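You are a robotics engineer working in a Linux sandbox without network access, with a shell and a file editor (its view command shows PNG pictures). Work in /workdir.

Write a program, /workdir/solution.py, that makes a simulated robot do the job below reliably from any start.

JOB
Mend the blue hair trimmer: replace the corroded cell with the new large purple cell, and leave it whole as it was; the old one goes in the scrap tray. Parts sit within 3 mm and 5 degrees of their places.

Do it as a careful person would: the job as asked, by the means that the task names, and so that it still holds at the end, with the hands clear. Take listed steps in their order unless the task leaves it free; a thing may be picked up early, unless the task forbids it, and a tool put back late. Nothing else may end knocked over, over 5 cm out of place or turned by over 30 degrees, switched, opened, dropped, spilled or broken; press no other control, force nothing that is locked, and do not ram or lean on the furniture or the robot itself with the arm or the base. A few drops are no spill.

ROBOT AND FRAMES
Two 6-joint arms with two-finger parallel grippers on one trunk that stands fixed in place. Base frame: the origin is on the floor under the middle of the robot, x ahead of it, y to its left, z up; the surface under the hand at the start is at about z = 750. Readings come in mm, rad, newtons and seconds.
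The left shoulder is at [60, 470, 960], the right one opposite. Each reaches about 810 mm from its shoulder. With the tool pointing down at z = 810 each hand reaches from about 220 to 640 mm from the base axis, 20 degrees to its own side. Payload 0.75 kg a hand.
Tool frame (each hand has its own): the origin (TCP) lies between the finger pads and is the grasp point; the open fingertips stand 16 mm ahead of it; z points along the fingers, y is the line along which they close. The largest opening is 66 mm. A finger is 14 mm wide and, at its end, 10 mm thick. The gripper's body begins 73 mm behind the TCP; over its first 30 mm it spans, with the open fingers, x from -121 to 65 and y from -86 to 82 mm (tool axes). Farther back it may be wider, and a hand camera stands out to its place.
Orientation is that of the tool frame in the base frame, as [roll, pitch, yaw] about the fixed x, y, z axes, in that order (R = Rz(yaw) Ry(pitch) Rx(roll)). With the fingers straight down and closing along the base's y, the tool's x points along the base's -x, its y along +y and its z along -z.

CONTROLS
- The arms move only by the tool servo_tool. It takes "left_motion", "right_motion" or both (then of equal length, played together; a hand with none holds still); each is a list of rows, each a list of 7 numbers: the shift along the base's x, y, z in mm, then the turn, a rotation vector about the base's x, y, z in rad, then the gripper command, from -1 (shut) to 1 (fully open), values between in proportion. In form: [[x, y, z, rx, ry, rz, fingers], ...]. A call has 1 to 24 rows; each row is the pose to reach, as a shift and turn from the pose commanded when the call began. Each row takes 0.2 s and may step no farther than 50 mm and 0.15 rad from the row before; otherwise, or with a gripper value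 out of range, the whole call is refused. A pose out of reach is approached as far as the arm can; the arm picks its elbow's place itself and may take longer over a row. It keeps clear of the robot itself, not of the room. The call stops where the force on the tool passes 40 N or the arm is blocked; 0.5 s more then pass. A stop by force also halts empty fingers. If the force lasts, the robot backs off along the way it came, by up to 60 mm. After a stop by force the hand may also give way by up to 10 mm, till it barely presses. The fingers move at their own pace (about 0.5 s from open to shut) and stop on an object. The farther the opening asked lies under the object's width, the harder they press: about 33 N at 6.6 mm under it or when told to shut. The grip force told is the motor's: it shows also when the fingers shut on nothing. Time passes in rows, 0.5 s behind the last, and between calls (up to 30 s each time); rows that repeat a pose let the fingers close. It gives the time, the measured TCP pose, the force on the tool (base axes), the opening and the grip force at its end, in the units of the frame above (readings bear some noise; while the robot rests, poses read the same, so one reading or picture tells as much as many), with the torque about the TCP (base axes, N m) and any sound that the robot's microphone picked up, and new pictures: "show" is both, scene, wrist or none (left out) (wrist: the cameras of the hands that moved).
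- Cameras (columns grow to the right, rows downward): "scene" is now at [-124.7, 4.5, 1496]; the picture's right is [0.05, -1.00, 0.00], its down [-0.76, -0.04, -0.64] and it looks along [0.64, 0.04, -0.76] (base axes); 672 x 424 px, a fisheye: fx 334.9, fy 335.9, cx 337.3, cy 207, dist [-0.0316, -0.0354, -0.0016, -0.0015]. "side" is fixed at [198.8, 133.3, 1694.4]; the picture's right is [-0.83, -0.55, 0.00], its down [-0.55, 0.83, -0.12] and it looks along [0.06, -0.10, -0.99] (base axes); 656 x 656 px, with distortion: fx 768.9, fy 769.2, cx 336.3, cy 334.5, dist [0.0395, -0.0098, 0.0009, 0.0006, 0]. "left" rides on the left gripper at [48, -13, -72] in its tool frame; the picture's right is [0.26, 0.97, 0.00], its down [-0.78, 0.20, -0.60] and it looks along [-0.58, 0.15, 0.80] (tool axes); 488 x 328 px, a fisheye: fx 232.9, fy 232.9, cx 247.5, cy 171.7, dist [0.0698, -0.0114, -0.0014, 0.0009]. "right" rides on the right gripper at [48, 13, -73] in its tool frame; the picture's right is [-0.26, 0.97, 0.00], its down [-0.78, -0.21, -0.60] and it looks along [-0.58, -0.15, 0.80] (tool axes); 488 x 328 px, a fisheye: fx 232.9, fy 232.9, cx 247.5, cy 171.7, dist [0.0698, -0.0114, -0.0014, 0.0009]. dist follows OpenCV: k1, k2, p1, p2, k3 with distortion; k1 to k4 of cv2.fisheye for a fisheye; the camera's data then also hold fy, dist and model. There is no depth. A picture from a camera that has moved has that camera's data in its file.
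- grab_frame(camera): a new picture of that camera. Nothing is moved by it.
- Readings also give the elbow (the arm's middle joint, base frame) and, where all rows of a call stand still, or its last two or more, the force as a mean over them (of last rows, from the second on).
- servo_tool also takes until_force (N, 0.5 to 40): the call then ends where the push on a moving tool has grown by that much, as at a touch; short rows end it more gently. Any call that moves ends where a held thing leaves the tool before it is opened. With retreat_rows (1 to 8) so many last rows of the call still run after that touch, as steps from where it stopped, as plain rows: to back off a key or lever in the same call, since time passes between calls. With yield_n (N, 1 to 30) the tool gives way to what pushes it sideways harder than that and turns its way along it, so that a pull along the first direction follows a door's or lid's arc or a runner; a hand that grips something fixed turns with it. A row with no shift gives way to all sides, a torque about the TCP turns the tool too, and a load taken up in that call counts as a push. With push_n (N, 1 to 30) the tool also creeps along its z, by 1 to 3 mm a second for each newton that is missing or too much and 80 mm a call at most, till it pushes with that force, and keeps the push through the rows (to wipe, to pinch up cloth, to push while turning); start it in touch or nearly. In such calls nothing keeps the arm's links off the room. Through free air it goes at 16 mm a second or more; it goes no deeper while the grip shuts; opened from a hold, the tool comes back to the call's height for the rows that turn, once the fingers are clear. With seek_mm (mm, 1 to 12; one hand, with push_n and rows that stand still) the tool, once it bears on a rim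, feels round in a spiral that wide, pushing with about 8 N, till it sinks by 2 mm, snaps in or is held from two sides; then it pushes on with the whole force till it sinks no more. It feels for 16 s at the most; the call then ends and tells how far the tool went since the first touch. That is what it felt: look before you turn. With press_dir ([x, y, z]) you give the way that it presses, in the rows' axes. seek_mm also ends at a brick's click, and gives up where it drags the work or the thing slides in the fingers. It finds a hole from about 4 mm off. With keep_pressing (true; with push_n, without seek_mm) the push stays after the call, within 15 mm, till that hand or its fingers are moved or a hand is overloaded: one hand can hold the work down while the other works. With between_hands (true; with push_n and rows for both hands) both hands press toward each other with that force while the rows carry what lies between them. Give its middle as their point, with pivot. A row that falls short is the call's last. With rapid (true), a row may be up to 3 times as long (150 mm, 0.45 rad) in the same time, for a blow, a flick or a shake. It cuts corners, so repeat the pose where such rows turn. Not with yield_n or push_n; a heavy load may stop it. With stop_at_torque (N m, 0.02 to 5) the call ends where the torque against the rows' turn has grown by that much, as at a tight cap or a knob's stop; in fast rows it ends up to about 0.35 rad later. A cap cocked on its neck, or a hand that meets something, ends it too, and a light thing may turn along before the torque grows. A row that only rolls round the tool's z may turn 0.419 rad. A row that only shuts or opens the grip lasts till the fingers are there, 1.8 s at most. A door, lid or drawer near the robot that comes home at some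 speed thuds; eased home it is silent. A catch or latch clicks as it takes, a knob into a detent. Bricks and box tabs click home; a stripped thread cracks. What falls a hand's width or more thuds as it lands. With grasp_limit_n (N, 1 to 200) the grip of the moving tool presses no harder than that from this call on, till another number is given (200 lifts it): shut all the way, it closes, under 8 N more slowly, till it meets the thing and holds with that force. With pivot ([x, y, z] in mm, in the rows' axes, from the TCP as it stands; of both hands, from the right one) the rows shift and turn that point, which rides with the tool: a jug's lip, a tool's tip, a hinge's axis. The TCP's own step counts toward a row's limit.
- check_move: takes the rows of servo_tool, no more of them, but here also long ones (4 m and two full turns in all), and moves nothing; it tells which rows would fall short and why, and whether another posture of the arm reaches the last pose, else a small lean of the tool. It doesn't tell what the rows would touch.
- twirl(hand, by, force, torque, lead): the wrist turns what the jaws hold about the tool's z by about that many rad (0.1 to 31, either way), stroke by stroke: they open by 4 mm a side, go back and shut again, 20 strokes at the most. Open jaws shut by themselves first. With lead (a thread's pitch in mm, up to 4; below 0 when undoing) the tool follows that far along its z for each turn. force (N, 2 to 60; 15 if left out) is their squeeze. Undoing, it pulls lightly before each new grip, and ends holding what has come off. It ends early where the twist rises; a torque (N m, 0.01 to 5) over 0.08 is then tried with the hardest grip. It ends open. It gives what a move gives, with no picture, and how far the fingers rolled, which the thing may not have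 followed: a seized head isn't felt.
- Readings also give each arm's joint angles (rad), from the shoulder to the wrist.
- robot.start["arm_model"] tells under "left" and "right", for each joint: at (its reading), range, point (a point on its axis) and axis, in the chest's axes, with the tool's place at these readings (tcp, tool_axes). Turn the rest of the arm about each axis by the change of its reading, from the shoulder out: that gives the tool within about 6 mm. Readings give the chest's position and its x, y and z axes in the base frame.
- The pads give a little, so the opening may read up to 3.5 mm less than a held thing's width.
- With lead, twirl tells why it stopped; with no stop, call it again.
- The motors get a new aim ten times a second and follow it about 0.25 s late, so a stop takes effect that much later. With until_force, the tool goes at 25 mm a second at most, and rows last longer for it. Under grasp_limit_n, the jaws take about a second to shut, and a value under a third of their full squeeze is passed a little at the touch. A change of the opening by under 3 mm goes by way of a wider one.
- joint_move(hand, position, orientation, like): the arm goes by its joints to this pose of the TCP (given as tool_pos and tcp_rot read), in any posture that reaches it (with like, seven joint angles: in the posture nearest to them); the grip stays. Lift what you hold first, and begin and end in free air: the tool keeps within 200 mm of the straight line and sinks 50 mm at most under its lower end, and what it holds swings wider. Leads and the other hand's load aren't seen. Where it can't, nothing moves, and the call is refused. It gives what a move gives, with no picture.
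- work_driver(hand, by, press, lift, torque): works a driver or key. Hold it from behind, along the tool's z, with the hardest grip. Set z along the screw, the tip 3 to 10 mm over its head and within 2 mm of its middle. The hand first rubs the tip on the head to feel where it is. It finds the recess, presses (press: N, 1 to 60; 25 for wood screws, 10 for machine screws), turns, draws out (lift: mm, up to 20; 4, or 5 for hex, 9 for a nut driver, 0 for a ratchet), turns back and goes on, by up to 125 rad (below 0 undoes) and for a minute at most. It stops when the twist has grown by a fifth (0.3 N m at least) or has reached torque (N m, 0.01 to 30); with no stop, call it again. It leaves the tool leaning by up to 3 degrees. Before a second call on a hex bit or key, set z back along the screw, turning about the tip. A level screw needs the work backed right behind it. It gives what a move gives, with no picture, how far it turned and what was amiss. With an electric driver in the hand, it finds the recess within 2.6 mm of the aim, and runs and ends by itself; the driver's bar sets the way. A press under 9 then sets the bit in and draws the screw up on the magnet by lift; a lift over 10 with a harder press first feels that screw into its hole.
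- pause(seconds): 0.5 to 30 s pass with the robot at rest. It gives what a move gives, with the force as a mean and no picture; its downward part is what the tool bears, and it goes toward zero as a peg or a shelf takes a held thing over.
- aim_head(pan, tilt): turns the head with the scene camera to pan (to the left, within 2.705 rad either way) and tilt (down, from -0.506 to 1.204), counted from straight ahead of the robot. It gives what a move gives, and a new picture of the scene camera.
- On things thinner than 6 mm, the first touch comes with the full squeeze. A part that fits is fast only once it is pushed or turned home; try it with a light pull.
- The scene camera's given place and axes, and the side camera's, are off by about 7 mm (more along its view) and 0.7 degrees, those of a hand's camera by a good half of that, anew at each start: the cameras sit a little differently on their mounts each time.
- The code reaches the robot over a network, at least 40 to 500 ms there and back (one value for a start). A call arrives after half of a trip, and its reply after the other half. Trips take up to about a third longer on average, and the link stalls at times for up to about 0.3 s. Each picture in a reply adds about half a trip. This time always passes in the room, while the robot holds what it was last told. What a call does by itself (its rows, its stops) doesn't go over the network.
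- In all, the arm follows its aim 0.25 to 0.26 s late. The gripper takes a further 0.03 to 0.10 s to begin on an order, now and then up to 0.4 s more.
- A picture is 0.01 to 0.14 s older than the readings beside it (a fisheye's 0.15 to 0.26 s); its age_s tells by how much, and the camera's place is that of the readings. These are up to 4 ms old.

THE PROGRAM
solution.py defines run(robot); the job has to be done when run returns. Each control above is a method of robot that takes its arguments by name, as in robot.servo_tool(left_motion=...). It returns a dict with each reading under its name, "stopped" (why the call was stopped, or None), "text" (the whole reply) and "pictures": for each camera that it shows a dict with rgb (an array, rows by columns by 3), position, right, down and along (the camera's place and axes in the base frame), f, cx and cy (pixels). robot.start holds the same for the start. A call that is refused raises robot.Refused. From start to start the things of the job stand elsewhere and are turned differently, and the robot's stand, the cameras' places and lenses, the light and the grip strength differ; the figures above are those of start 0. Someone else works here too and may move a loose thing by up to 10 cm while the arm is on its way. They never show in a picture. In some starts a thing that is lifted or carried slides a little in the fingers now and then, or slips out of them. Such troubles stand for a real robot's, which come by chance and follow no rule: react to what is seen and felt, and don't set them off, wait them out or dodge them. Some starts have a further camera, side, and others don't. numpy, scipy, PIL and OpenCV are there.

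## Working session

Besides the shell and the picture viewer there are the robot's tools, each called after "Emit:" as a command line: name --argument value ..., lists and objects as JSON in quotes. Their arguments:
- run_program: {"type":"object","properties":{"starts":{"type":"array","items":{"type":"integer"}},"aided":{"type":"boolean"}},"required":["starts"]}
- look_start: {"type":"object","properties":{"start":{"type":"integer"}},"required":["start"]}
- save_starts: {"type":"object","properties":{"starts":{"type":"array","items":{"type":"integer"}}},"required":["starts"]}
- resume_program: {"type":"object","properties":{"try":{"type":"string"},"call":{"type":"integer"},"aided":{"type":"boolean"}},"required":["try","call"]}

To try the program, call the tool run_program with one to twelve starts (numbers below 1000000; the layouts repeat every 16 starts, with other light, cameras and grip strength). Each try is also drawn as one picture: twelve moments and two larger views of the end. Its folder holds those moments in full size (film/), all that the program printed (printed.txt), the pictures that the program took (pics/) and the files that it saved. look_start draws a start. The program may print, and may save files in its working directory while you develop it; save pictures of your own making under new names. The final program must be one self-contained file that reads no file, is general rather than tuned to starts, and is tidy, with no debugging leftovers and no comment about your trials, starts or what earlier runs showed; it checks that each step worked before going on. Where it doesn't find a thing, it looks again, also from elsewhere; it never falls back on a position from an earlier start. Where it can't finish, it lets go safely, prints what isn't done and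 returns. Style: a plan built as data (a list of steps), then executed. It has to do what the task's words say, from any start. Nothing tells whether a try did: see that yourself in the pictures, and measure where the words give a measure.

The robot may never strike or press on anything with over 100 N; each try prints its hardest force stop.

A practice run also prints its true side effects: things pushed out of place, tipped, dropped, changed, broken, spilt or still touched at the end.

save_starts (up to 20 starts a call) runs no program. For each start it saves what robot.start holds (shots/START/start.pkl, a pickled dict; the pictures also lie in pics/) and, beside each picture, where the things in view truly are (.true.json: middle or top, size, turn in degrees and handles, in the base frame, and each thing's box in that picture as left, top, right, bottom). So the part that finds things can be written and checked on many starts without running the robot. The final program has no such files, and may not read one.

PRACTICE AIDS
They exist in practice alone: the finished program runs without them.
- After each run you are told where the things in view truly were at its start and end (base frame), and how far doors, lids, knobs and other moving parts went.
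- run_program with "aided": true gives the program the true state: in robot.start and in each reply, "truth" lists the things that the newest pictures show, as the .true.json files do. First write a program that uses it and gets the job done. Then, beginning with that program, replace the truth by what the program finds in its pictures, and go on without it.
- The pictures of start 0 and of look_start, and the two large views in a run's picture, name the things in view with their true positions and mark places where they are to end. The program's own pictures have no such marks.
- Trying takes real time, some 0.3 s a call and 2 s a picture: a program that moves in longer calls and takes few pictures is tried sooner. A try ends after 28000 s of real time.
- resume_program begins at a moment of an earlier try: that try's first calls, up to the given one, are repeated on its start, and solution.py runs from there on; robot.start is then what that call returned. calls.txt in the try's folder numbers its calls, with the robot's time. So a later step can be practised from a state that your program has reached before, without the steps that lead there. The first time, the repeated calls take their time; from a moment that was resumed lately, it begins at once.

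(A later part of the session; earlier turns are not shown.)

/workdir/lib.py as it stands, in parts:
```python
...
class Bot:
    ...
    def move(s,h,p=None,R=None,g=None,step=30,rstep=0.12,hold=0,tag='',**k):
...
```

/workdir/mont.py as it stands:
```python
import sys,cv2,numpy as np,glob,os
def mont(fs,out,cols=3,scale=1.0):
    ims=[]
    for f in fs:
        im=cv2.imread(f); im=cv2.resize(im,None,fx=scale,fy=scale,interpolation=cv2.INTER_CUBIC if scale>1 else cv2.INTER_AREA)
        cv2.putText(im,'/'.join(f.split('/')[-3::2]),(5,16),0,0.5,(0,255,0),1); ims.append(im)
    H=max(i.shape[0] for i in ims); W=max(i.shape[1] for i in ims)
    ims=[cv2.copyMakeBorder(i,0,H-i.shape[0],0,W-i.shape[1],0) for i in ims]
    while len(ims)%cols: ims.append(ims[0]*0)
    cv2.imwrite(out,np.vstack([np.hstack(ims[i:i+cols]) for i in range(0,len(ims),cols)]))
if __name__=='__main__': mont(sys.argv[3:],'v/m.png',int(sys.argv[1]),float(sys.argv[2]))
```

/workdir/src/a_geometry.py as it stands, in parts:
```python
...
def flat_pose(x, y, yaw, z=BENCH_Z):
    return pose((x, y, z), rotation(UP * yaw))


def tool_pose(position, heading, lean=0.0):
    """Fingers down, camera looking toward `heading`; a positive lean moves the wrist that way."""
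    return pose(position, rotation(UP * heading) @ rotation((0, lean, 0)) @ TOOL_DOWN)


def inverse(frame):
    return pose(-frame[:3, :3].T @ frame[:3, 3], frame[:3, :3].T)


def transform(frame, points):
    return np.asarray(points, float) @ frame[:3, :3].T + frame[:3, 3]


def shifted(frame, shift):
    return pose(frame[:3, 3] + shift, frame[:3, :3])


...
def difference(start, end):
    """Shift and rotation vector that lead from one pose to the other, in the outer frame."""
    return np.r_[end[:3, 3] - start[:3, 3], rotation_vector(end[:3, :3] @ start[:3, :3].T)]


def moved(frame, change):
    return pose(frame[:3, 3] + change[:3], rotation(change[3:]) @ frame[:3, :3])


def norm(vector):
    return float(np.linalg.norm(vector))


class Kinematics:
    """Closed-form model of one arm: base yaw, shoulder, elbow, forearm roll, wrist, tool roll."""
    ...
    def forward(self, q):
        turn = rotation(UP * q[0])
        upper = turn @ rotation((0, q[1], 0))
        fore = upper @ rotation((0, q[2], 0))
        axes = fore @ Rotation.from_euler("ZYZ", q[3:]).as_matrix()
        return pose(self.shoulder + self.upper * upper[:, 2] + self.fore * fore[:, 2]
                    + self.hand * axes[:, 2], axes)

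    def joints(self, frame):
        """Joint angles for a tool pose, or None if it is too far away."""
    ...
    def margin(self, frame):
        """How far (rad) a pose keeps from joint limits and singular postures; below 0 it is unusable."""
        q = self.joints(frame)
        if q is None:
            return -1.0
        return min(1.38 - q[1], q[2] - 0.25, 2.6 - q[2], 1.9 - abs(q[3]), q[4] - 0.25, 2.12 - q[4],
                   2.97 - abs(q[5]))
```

```bash
cd /workdir; cat > src/b_arm.py <<'E'


# ---------------------------------------------------------------- arm motion

# Joint friction: how far the command leads a joint (rad) when it moves one way or the other.
LEAD_RISING = np.array([0.001, -0.005, 0.001, 0.005, 0.002, 0.001])
LEAD_FALLING = np.array([-0.001, -0.035, -0.014, -0.003, -0.005, -0.001])
FULL_OPENING = 66.0
MAX_ROWS = 24


class Arm:
    """One arm, moved so that its *measured* pose gets to where it is asked to be."""

    def __init__(self, rig, hand):
        self.rig, self.hand = rig, hand
        self.kinematics = Kinematics(rig.reply, hand)
        self.command = self.pose
        self.fingers = 1.0 if self.width > 60 else -1.0

    @property
    def pose(self):
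        axes = Rotation.from_euler("xyz", self.reading("tcp_rot")).as_matrix()
        return pose(self.reading("tool_pos"), axes)

    @property
    def width(self):
        return self.reading("width")

    @property
    def force(self):
        return np.array(self.rig.reply.get(self.hand + "_mean force", self.reading("force")))

    def reading(self, name):
        return self.rig.reply[f"{self.hand}_{name}"]

    def send(self, commands, **options):
        """Play commanded poses; returns False if the robot stopped early."""
        for first in range(0, len(commands), MAX_ROWS):
            part = commands[first:first + MAX_ROWS]
            rows = [[*map(float, difference(self.command, frame)), self.fingers] for frame in part]
            reply = self.rig.call("servo_tool", **{self.hand + "_motion": rows}, **options)
            self.command = part[-1]
            if reply["stopped"] or "out of reach" in reply["text"]:
                self.command = self.pose
                return False
        return True

    def lead(self):
        """How far the command is ahead of each joint now."""
        return self.kinematics.joints(self.command) - self.kinematics.joints(self.pose)

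    def follow(self, path, rest=1, **options):
        """Pass through poses, commanding each joint ahead by what its friction takes."""
        before = self.kinematics.joints(self.pose)
        lead = self.lead()
        commands = []
        for frame in path:
            q = self.kinematics.joints(frame)
            rising, falling = q - before > 0.002, q - before < -0.002
            lead = np.where(rising, LEAD_RISING, np.where(falling, LEAD_FALLING, lead))
            before = np.where(rising | falling, q, before)
            commands.append(self.kinematics.forward(q + lead))
        return self.send(commands + commands[-1:] * rest, **options)

    def line(self, target, step=25.0, **options):
        """Straight move."""
        start = self.pose
        change = difference(start, target)
        count = max(1, math.ceil(norm(change[:3]) / step), math.ceil(norm(change[3:]) / 0.08))
        return self.follow([moved(start, change * (i + 1) / count) for i in range(count)], **options)

    def swing(self, target, **options):
        """Long move by the joints, never lower than a straight line would be."""
        start = self.pose
        first, last = self.kinematics.joints(start), self.kinematics.joints(target)
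        fine = [self.kinematics.forward(first + (last - first) * i / 200) for i in range(201)]
        path, before = [], start
        for i, frame in enumerate(fine):
            sag = start[2, 3] + (target[2, 3] - start[2, 3]) * i / 200 - frame[2, 3]
            raised = shifted(frame, UP * max(sag, 0))
            frame = raised if self.kinematics.margin(raised) > -0.1 else frame
            change = difference(before, frame)
            if norm(change[:3]) > 24 or norm(change[3:]) > 0.09 or i == 200:
                path.append(frame)
                before = frame
        return self.follow(path, **options)

    def grip(self, opening, **options):
        self.fingers = float(np.clip(2 * opening / FULL_OPENING - 1, -1, 1))
        return self.send([self.command] * 3, **options)

    def jump(self, target):
        """Move by joint_move, which also makes the commanded pose known."""
        self.rig.call("joint_move", hand=self.hand, position=target[:3, 3].tolist(),
                      orientation=Rotation.from_matrix(target[:3, :3]).as_euler("xyz").tolist())
        self.command = target


class Rig:
    """The robot and its latest readings."""

    def __init__(self, robot):
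        self.robot = robot
        self.reply = robot.start
        self.left, self.right = Arm(self, "left"), Arm(self, "right")

    def call(self, name, **arguments):
        self.reply = getattr(self.robot, name)(**arguments)
        return self.reply

    def picture(self, camera):
        return self.robot.grab_frame(camera=camera)["pictures"][camera]
E
cat > dev.py <<'E'
import glob,pickle,sys,os,traceback,time
for _f in sorted(glob.glob('/workdir/src/*.py')): exec(compile(open(_f).read(),_f,'exec'),globals())
np.set_printoptions(precision=1,suppress=True,linewidth=170)
class Proxy:
    def __init__(s,r): s._r=r; s.start=r.start; s.Refused=r.Refused; s.log=[]; s.last=r.start
    def __getattr__(s,n):
        def f(**k):
            r=getattr(s._r,n)(**k); s.log.append((n,k,r))
            if 't' in r: s.last=r
            return r
        return f
    def truth(s,name):
        for r in [l[2] for l in s.log[::-1]]+[s.start]:
            for t in r.get('truth') or []:
                if t['name']==name and 'centre' in t: return t
def truth_pose(px,name):
    t=px.truth(name); return flat_pose(*t['centre'][:2],np.radians(t['yaw']))
def tell(arm,tag='',target=None):
    r=arm.rig.reply; e=difference(target if target is not None else arm.command,arm.pose)
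    extra=[x for x in r['text'].split('\n') if not x.startswith(('left_','right_','t:','chest','head')) and 'joints allow' not in x]
    print(f"[{len(arm.rig.robot.log)}] {tag} {arm.hand[0]} t={r['t']} p={arm.pose[:3,3]} e={e[:3]} {np.degrees(e[3:])} F={arm.force} T={np.round(norm(arm.reading('wrist_torque')),2)} w={arm.width}",*extra)
def harness(fn):
    def run(robot):
        px=Proxy(robot); old=sys.stdout; sys.stdout=open('out.txt','w',buffering=1); err=None
        try: fn(px)
        except Exception: err=traceback.format_exc(); print(err)
        sys.stdout=old
        pickle.dump((px.start,px.log),open('log.pkl','wb'))
        if err: print(err[-900:])
    return run
E
cat > solution.py <<'E'
import sys; sys.path.insert(0,'/workdir')
from dev import *
@harness
def run(px):
    rig=Rig(px); rng=np.random.default_rng(1)
    T=truth_pose(px,'large trimmer shell'); C=truth_pose(px,'large purple cell')
    park={'left':tool_pose((280,380,950),-0.4),'right':tool_pose((280,-380,950),0.4)}
    for a in (rig.left,rig.right): a.jump(park[a.hand])
    rig.call('aim_head',pan=0.1,tilt=0.95)
    for a in (rig.left,rig.right):
        for w in (66,45,25,0,66):
            a.grip(w,show='wrist')
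        n=0
        while n<26:
            hd=rng.choice([0,math.pi,rng.uniform(-3.14,3.14),rng.uniform(-3.14,3.14)]); ln=rng.uniform(-0.7,0.4)
            O=T if n<21 else C
            look=np.array([rng.uniform(-50,50)*(n<21),0,15]); 
            P=O@tool_pose((0,0,0),hd,ln)
            cam=np.array([48,0,-72.]); d=np.array([-0.42,0,0.9]); dist=rng.uniform(110,190)
            P[:3,3]=transform(O,look)-P[:3,:3]@(cam+d*dist)
            if P[2,3]<815 or P[2,3]>900 or a.kinematics.margin(P)<0.05: continue
            up=shifted(a.pose,UP*max(0,850-a.pose[2,3]))
            a.swing(P,rest=2,show='wrist'); tell(a,'',P); print('   q',a.kinematics.joints(P).round(2),'lead',a.lead()*1e3); n+=1
        a.swing(park[a.hand])
E
```

```text
(no output)
```

Emit:
run_program --starts '[3,14]' --aided true

```text
start 3: the program ran to its end; ended at 277 s after 87 calls; force stops 0; side effects: none; picture: runs/011_start3/film.png
truly, at the start (base frame, mm): large trimmer shell middle [363.0, 41.0, 764.0], turned -57.0 degrees; large purple cell middle [230.0, 123.0, 759.0], turned 3.0 degrees; blue trimmer cover middle [373.0, 27.0, 769.0], turned -57.0 degrees; scrap tray top [280.0, -185.0, 754.0], turned -90.0 degrees; new parts tray middle [275.0, 220.0, 756.0], turned -90.0 degrees; cell charger plug middle [525.0, 327.0, 806.0], turned 0.0 degrees; scrap tray middle [280.0, -185.0, 762.0], turned -90.0 degrees; battery cell middle [505.0, 4.0, 759.0], turned -180.0 degrees; cell charger cord middle [534.0, 235.0, 757.0]; cell charger middle [570.0, 90.0, 768.0], turned -90.0 degrees; battery cell middle [505.0, -38.0, 759.0], turned -180.0 degrees; spare cell tray middle [505.0, -40.0, 754.0], turned 90.0 degrees; battery cell middle [505.0,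 -80.0, 759.0], turned -180.0 degrees; flux brush middle [468.0, -253.0, 754.0], turned -92.0 degrees; brass wool pot middle [534.0, -168.0, 766.0], turned 90.0 degrees; cell tester middle [625.0, -35.0, 764.0], turned -90.0 degrees
truly, at the end (base frame, mm): large trimmer shell middle [352.0, 41.0, 764.0], turned -64.0 degrees; large purple cell middle [230.0, 123.0, 759.0], turned 3.0 degrees; blue trimmer cover middle [360.0, 25.0, 769.0], turned -64.0 degrees; scrap tray top [280.0, -185.0, 754.0], turned -90.0 degrees; new parts tray middle [275.0, 220.0, 756.0], turned -90.0 degrees; stubby screwdriver middle [468.0, -410.0, 766.0], turned 95.0 degrees; scrap tray middle [280.0, -185.0, 762.0], turned -90.0 degrees; contact cleaner nozzle middle [534.0, -516.0, 964.0], slid to -0.0 (shut 0.0, open 3.0); cell charger plug middle [525.0, 327.0, 806.0], turned 0.0 degrees; contact cleaner can middle [534.0, -508.0, 853.0], turned 90.0 degrees; flux brush middle [468.0, -253.0, 754.0], turned -92.0 degrees; computer mouse middle [535.0, -350.0, 772.0], turned 174.0 degrees; clear tape roll middle [532.0, -448.0, 762.0], turned 90.0 degrees; flux tin lid middle [534.0, -248.0, 768.0], turned 90.0 degrees; flux tin middle [534.0, -248.0, 761.0], turned 90.0 degrees; cell charger cord middle [534.0, 235.0, 757.0]
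truly, parts that move: contact cleaner nozzle slides from 0 (shut) to 3 (open) mm: -0 at the start, -0 to -0 on the way, -0 at the end; charger button slides from 0 (shut) to 1 (open) mm: -0 at the start, -0 to -0 on the way, -0 at the end; cell charger spring contact slides from -1 (shut) to 2 (open) mm: -0.6 at the start, -0.6 to -0.6 on the way, -0.6 at the end; cell tester spring contact slides from -1 (shut) to 2 (open) mm: -0.6 at the start, -0.6 to -0.6 on the way, -0.6 at the end

start 14: the program ran to its end; ended at 310 s after 90 calls; force stops 0; side effects: none; picture: runs/011_start14/film.png
truly, at the start (base frame, mm): large trimmer shell middle [427.0, 4.0, 764.0], turned -103.0 degrees; large purple cell middle [542.0, -110.0, 759.0], turned 77.0 degrees; blue trimmer cover middle [423.0, -12.0, 769.0], turned -103.0 degrees; scrap tray top [430.0, -235.0, 754.0], turned -90.0 degrees; new parts tray middle [425.0, 170.0, 756.0], turned -90.0 degrees; scrap tray middle [430.0, -235.0, 762.0], turned -90.0 degrees; cell charger plug middle [675.0, 277.0, 806.0], turned 0.0 degrees; cell charger cord middle [684.0, 185.0, 757.0]; battery cell middle [655.0, -46.0, 759.0], turned 180.0 degrees
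truly, at the end (base frame, mm): large trimmer shell middle [427.0, 4.0, 764.0], turned -103.0 degrees; large purple cell middle [542.0, -110.0, 759.0], turned 77.0 degrees; blue trimmer cover middle [423.0, -12.0, 769.0], turned -103.0 degrees; scrap tray top [430.0, -235.0, 754.0], turned -90.0 degrees; scrap tray middle [430.0, -235.0, 762.0], turned -90.0 degrees; new parts tray middle [425.0, 170.0, 756.0], turned -90.0 degrees; stubby screwdriver middle [618.0, -460.0, 766.0], turned 95.0 degrees; flux brush middle [618.0, -303.0, 754.0], turned -92.0 degrees; cell charger plug middle [675.0, 277.0, 806.0], turned 0.0 degrees; contact cleaner nozzle middle [684.0, -566.0, 964.0], slid to -0.0 (shut 0.0, open 3.0); computer mouse middle [685.0, -400.0, 772.0], turned 174.0 degrees
truly, parts that move: contact cleaner nozzle slides from 0 (shut) to 3 (open) mm: -0 at the start, -0 to -0 on the way, -0 at the end; charger button slides from 0 (shut) to 1 (open) mm: -0 at the start, -0 to -0 on the way, -0 at the end; cell charger spring contact slides from -1 (shut) to 2 (open) mm: -0.6 at the start, -0.6 to -0.6 on the way, -0.6 at the end; cell tester spring contact slides from -1 (shut) to 2 (open) mm: -0.6 at the start, -0.6 to -0.6 on the way, -0.6 at the end; soldering iron button slides from 0 (shut) to 1 (open) mm: -0 at the start, -0 to -0 on the way, -0 at the end
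```

```bash
cd /workdir; ls runs; cut -c1-150 runs/011_start3/out.txt | sed -n '1,12p;53,66p'; grep -c . runs/011*/out.txt; grep -h -E "reach|stop" runs/011*/out.txt | cut -c1-300
```

```text
002_start0
003_start0
004_start1
005_start4
006_start4
007_start4
008_start13
009_start13
010_start13
010_start4
011_start14
011_start3
[9]  l t=16.8 p=[357.1  49.  823.1] e=[ 0.2 -1.4 -0.2] [ 0.3 -0.2 -0. ] F=[-5.2  6.6  0.2] T=0.13 w=66.0
   q [-1.   1.2  0.5  0.   1.7  0. ] lead [  1.9 -15.8   6.1   0.6  -9.6   4. ]
[10]  l t=19.0 p=[321.  106.6 843.2] e=[ 0.7 -0.2 -0.4] [-0.2 -0.  -0.1] F=[ 2.5 -3.6 -1.4] T=0.1 w=66.0
   q [-0.9  0.6  1.5 -0.   0.9  0.1] lead [ -1.  -36.    0.8  -0.4  -1.3  -3.3]
[12]  l t=25.3 p=[337.5  57.  853. ] e=[-0.3 -0.3 -0.6] [-0.1  0.1 -0.2] F=[-0.9  1.5  0.5] T=0.09 w=66.0
   q [-0.9  0.8  1.2 -0.1  1.1 -2. ] lead [  0.5  -6.7 -13.5   0.8   2.4  -6.5]
[13]  l t=29.2 p=[352.1  68.8 826.1] e=[-0.1 -0.5 -1.7] [ 0.2  0.1 -0. ] F=[-4.   4.8  1.1] T=0.03 w=66.0
   q [-0.8  1.   0.9 -0.2  1.5 -0.7] lead [  1.9 -12.5  -6.3  -3.3  -2.2   3.1]
[14]  l t=33.5 p=[335.3 105.2 841.6] e=[ 0.4 -0.3  2.3] [-0.  -0.2 -0.1] F=[ 3.1 -3.9 -1.1] T=0.12 w=66.0
   q [-0.9  0.7  1.4 -0.   1.   0.6] lead [ -0.2 -31.1   3.1   1.6  -8.6   2.5]
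[15]  l t=36.0 p=[368.4  33.2 852.4] e=[-0.1  0.6 -1.6] [-0.1 -0.1 -0.2] F=[-5.   7.4 -0.1] T=0.14 w=66.0
   q [-1.   1.2  0.4  0.   1.8  0. ] lead [ -0.7   1.7 -32.    2.6  15.5  -4.6]
[54]  r t=169.9 p=[374.8  18.4 854.7] e=[ 0.6 -0.3 -0.9] [0.  0.1 0.3] F=[-3.5 -4.7  0.8] T=0.14 w=65.8
   q [0.9 0.9 1.  0.3 1.  2.2] lead [  3.2  -8.3 -11.2   1.4  -7.3   9.5]
[56]  r t=178.4 p=[361.3  43.2 813.8] e=[-0.8  0.7 -1.2] [-0.2  0.3 -0.1] F=[-4.8 -6.   0.5] T=0.08 w=65.8
   q [ 0.9  1.1  0.7  0.4  1.1 -1.4] lead [ -2.6 -11.4  -5.5   5.5  -3.8  -8.2]
[57]  r t=180.6 p=[424.2 -51.7 839.2] e=[ 1.8 -1.2 -3.5] [-0.2  0.3  0.1] F=[ 5.   4.9 -2. ] T=0.16 w=65.8
   q [ 0.7  1.   0.9  0.4  1.2 -1.6] lead [  2.8 -46.7  11.1  -2.3  -4.1   1.9]
[59]  r t=189.2 p=[351.8  60.3 835.9] e=[ 2.2 -1.4 -2.3] [-0.1 -0.2  0.3] F=[0.9 0.6 0.9] T=0.17 w=65.8
   q [1.  1.2 0.6 0.4 1.2 1.9] lead [  4.5  -9.8 -11.5  -0.2   1.6   9.1]
[61]  r t=198.1 p=[419.3 -47.1 822.4] e=[-1.   0.1 -3.1] [-0.2  0.2 -0.2] F=[ 6.5  5.1 -2.2] T=0.11 w=65.8
   q [ 0.7  1.   0.9  0.5  1.2 -1.6] lead [ -2.5 -39.7  -0.8   4.9  -1.8  -4. ]
[62]  r t=200.0 p=[380.7  14.8 834.1] e=[ 1.4 -1.2 -2.4] [-0.3 -0.1  0.2] F=[-5.  -6.7  0.1] T=0.15 w=65.8
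   q [ 0.9  1.1  0.7  0.2  1.3 -1.3] lead [  2.8 -10.  -11.7   1.4   1.7   4.8]
[63]  r t=201.6 p=[376.2  17.6 817.6] e=[-0.5 -2.3 -4.2] [-0.2  0.2 -0.2] F=[ 6.   7.6 -2. ] T=0.16 w=65.8
   q [ 0.9  1.1  0.8  0.4  1.2 -1.4] lead [  1.2 -35.  -13.7   2.1   4.2   2.2]
runs/011_start14/out.txt:104
runs/011_start3/out.txt:104
[43]  l t=138.3 p=[223.7 113.5 822.2] e=[-4.4  0.5  3.8] [-12.3 -12.2  41.6] F=[-1.   3.2  1.3] T=0.12 w=66.0 left hand out of reach, approached as far as the arm can: row 13 (row 13: the arm would meet the robot's body; short by 2.0 mm and 0.14 rad)
[82]  r t=259.1 p=[182.5 116.5 832.2] e=[ 6.6 -3.7 -8.3] [-0.4 -3.4 -0.5] F=[ 2.2  0.5 -1.9] T=0.2 w=65.7 right hand out of reach, approached as far as the arm can: row 1 (row 1: the arm would meet the robot's body; short by 9.0 mm and 0.052 rad)
[85]  r t=270.9 p=[195.5 119.8 844.3] e=[ 2.4 -1.3 24.2] [-4.6 10.1 25.3] F=[-0.9 -9.8 -0.3] T=0.18 w=65.8 right hand out of reach, approached as far as the arm can: row 21 (row 21: the arm would meet the robot's body; short by 2.0 mm and 0.07 rad)
```

```bash
cd /workdir; python3 - <<'E'
import pickle,numpy as np
st,log=pickle.load(open('runs/011_start3/log.pkl','rb'))
last=None
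for i,(f,k,r) in enumerate(log):
    for t in r.get('truth') or []:
        if t['name']=='large trimmer shell' and (t['centre'],t['yaw'])!=last:
            last=(t['centre'],t['yaw']); print(i+1,last,r.get('left_tool_pos'),r.get('right_tool_pos'),r.get('left_tcp_rot'),r.get('right_tcp_rot'))
E
python3 mont.py 4 0.75 $(ls runs/011_start14/pics/*left.png | sed -n '2,7p;9p;12p;15p;20p;28,29p') $(ls runs/011_start3/pics/*right.png | sed -n '2p;5p;7,12p')
```

```text
1 ([363.0, 41.0, 764.0], -57.0) [279.1, 379.4, 946.2] [273.3, -93.3, 1080.5] [-3.141, -0.017, 2.746] [-3.129, -0.009, -3.134]
77 ([352.0, 41.0, 764.0], -64.0) [278.9, 376.1, 961.1] [357.4, 45.0, 813.1] [3.138, 0.023, 2.733] [2.978, -0.288, 2.679]
```

View /workdir/v/m.png

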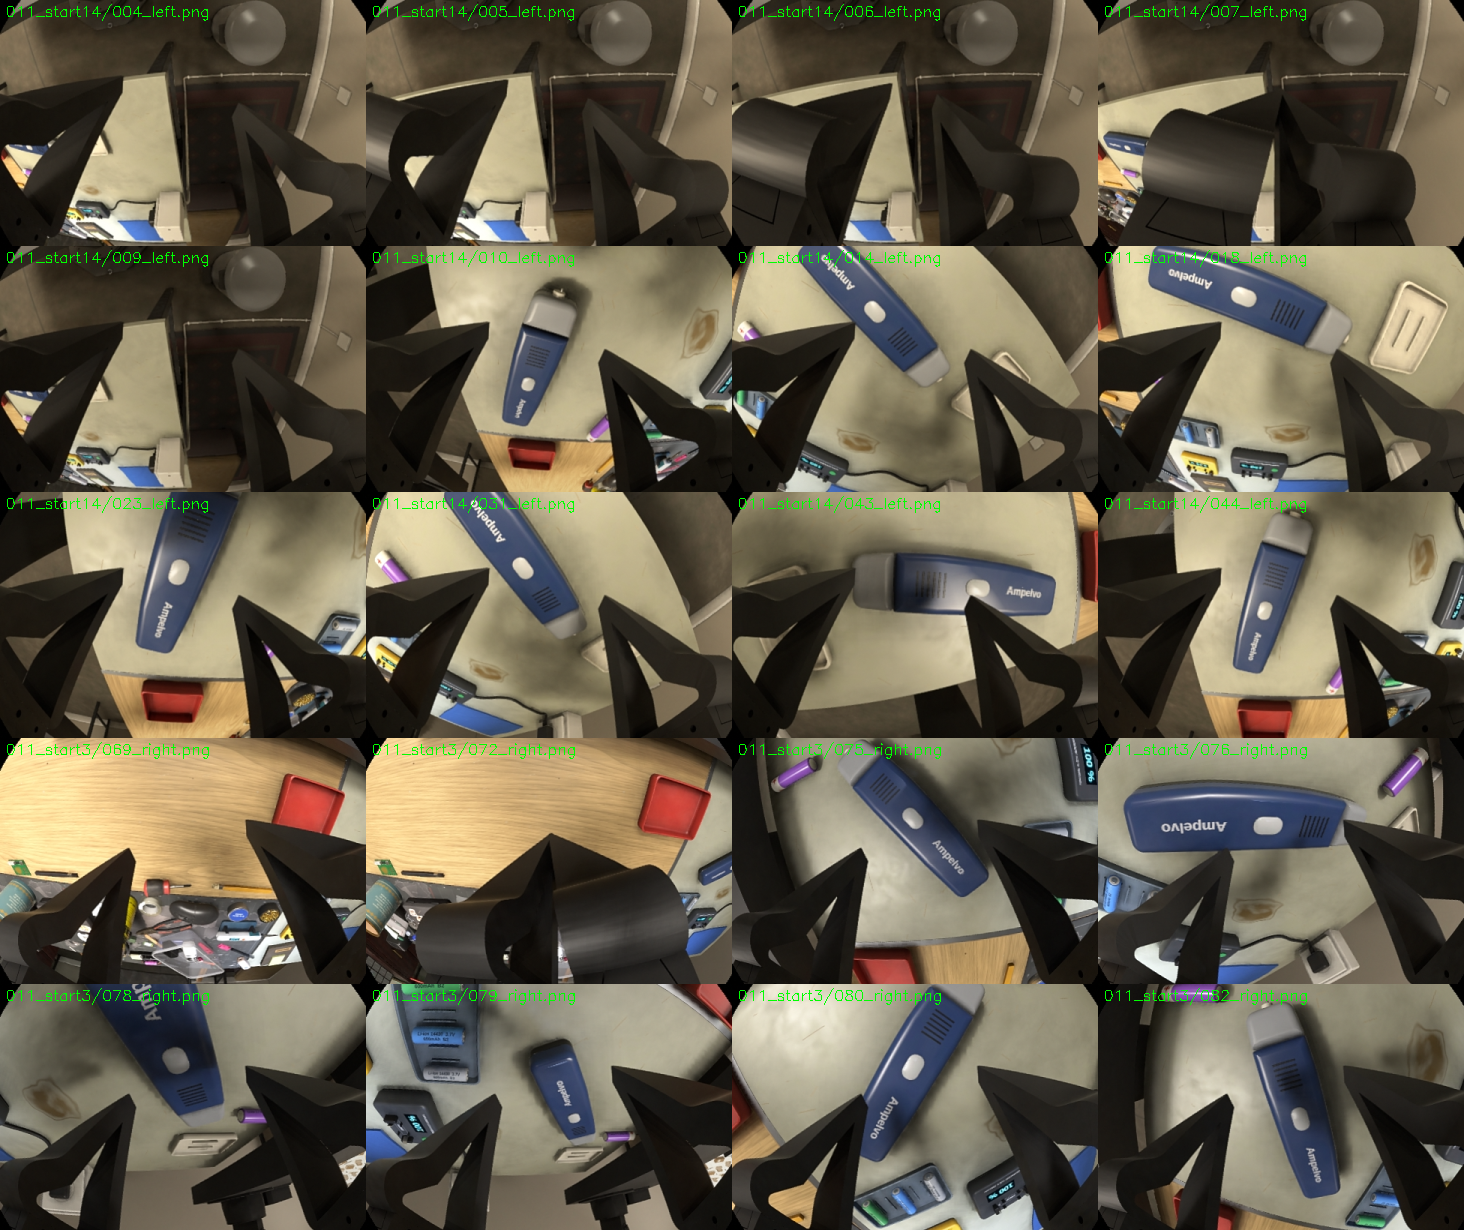

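```bash
cd /workdir; cat > src/c_camera.py <<'E'


# ---------------------------------------------------------------- cameras

class View:
    """A picture with its lens model and the camera's pose as the robot reads it."""

    def __init__(self, picture):
        self.rgb = picture["rgb"].astype(np.float32)
        axes = np.array([picture["right"], picture["down"], picture["along"]], float).T
        self.pose = pose(picture["position"], Rotation.from_matrix(axes).as_matrix())
        self.focal = np.array([picture["f"], picture.get("fy", picture["f"])], float)
        self.centre = np.array([picture["cx"], picture["cy"]], float)
        self.dist = np.r_[np.array(picture.get("dist", ()), float), np.zeros(5)][:5]
        self.fisheye = picture.get("model") == "fisheye"

    def project(self, points):
        """Pixels of points given in the camera's frame."""
        x, y, z = np.moveaxis(points, -1, 0)
        k = self.dist
        if self.fisheye:
            radius = np.hypot(x, y) + 1e-9
            angle = np.minimum(np.arctan2(radius, z), 1.45)
            a = angle * angle
            scale = angle * (1 + a * (k[0] + a * (k[1] + a * (k[2] + a * k[3])))) / radius
            u, v = x * scale, y * scale
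        else:
            x, y = x / np.maximum(z, 1), y / np.maximum(z, 1)
            a = np.minimum(x * x + y * y, 1.5)
            scale = 1 + a * (k[0] + a * (k[1] + a * k[4]))
            u = x * scale + 2 * k[2] * x * y + k[3] * (a + 2 * x * x)
            v = y * scale + k[2] * (a + 2 * y * y) + 2 * k[3] * x * y
        return np.stack([u, v], -1) * self.focal + self.centre

    def sample(self, image, pixels, outside=0):
        """Values of an image at a 2-D array of pixel positions."""
        return cv2.remap(image, pixels.astype(np.float32), None, cv2.INTER_LINEAR,
                         borderMode=cv2.BORDER_CONSTANT, borderValue=(outside,) * 3)
E
cat > data.py <<'E'
from dev import *
def views(run,hands=('left','right')):
    st,log=pickle.load(open(f'/workdir/runs/{run}/log.pkl','rb')); out=[]; last=st; tr={}
    for i,(f,k,r) in enumerate([('start',{},st)]+log):
        if 't' in r: last=r
        for t in r.get('truth') or []:
            if 'centre' in t: tr[t['name']]=t
        for c,p in (r.get('pictures') or {}).items():
            if c in hands:
                v=View(p); v.hand=c; v.call=i; v.run=run; v.truth=dict(tr); v.start=st; v.pic=p
                if c in('left','right'):
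                    v.tool=pose(last[c+'_tool_pos'],Rotation.from_euler('xyz',last[c+'_tcp_rot']).as_matrix()); v.width=last[c+'_width']; v.reply=last
                out.append(v)
    return out
def tpose(v,name='large trimmer shell',z=750):
    t=v.truth[name]; return flat_pose(*t['centre'][:2],np.radians(t['yaw']),z)
def ortho(v,C_O,z,xr=(-110,110),yr=(-35,35),s=6):
    X,Y=np.meshgrid(np.arange(xr[0],xr[1],1/s),np.arange(yr[1],yr[0],-1/s))
    return v.sample(v.rgb,v.project(transform(C_O,np.stack([X,Y,X*0+z],-1))))
def save(name,im,gamma=0.7): cv2.imwrite('/workdir/v/'+name,(255*(np.clip(im,0,255)/255)**gamma).astype(np.uint8)[...,::-1])
def grid(ims,cols):
    ims=list(ims)
    while len(ims)%cols: ims.append(ims[0]*0)
    return np.vstack([np.hstack(ims[i:i+cols]) for i in range(0,len(ims),cols)])
E
python3 - <<'E'
from data import *
V=views('011_start14')+views('011_start3')
sc=[]
for v in V:
    O=inverse(tpose(v))@v.pose; 
    px=v.project(transform(inverse(O),np.array([[-94,0,14],[94,0,14.]])))
    ins=((px>5)&(px<[483,323])).all()
    sc.append((norm(O[:2,3]*[0.5,1])/O[2,3]+(0 if ins else 5),O[:3,3]))
idx=np.argsort([s[0] for s in sc])[:3]
print([(V[i].run,V[i].call,sc[i]) for i in idx])
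save('m.png',grid([ortho(V[i],inverse(V[i].pose)@tpose(V[i]),28) for i in idx],1))
E
```

```text
[('011_start14', 61, (np.float64(0.06323130216753386), array([-21.5,   3.3, 178.1]))), ('011_start14', 62, (np.float64(0.08592830171076855), array([-19.1,  11.9, 177.6]))), ('011_start14', 51, (np.float64(0.09709465963608942), array([  5. ,  18.3, 190.2])))]
```

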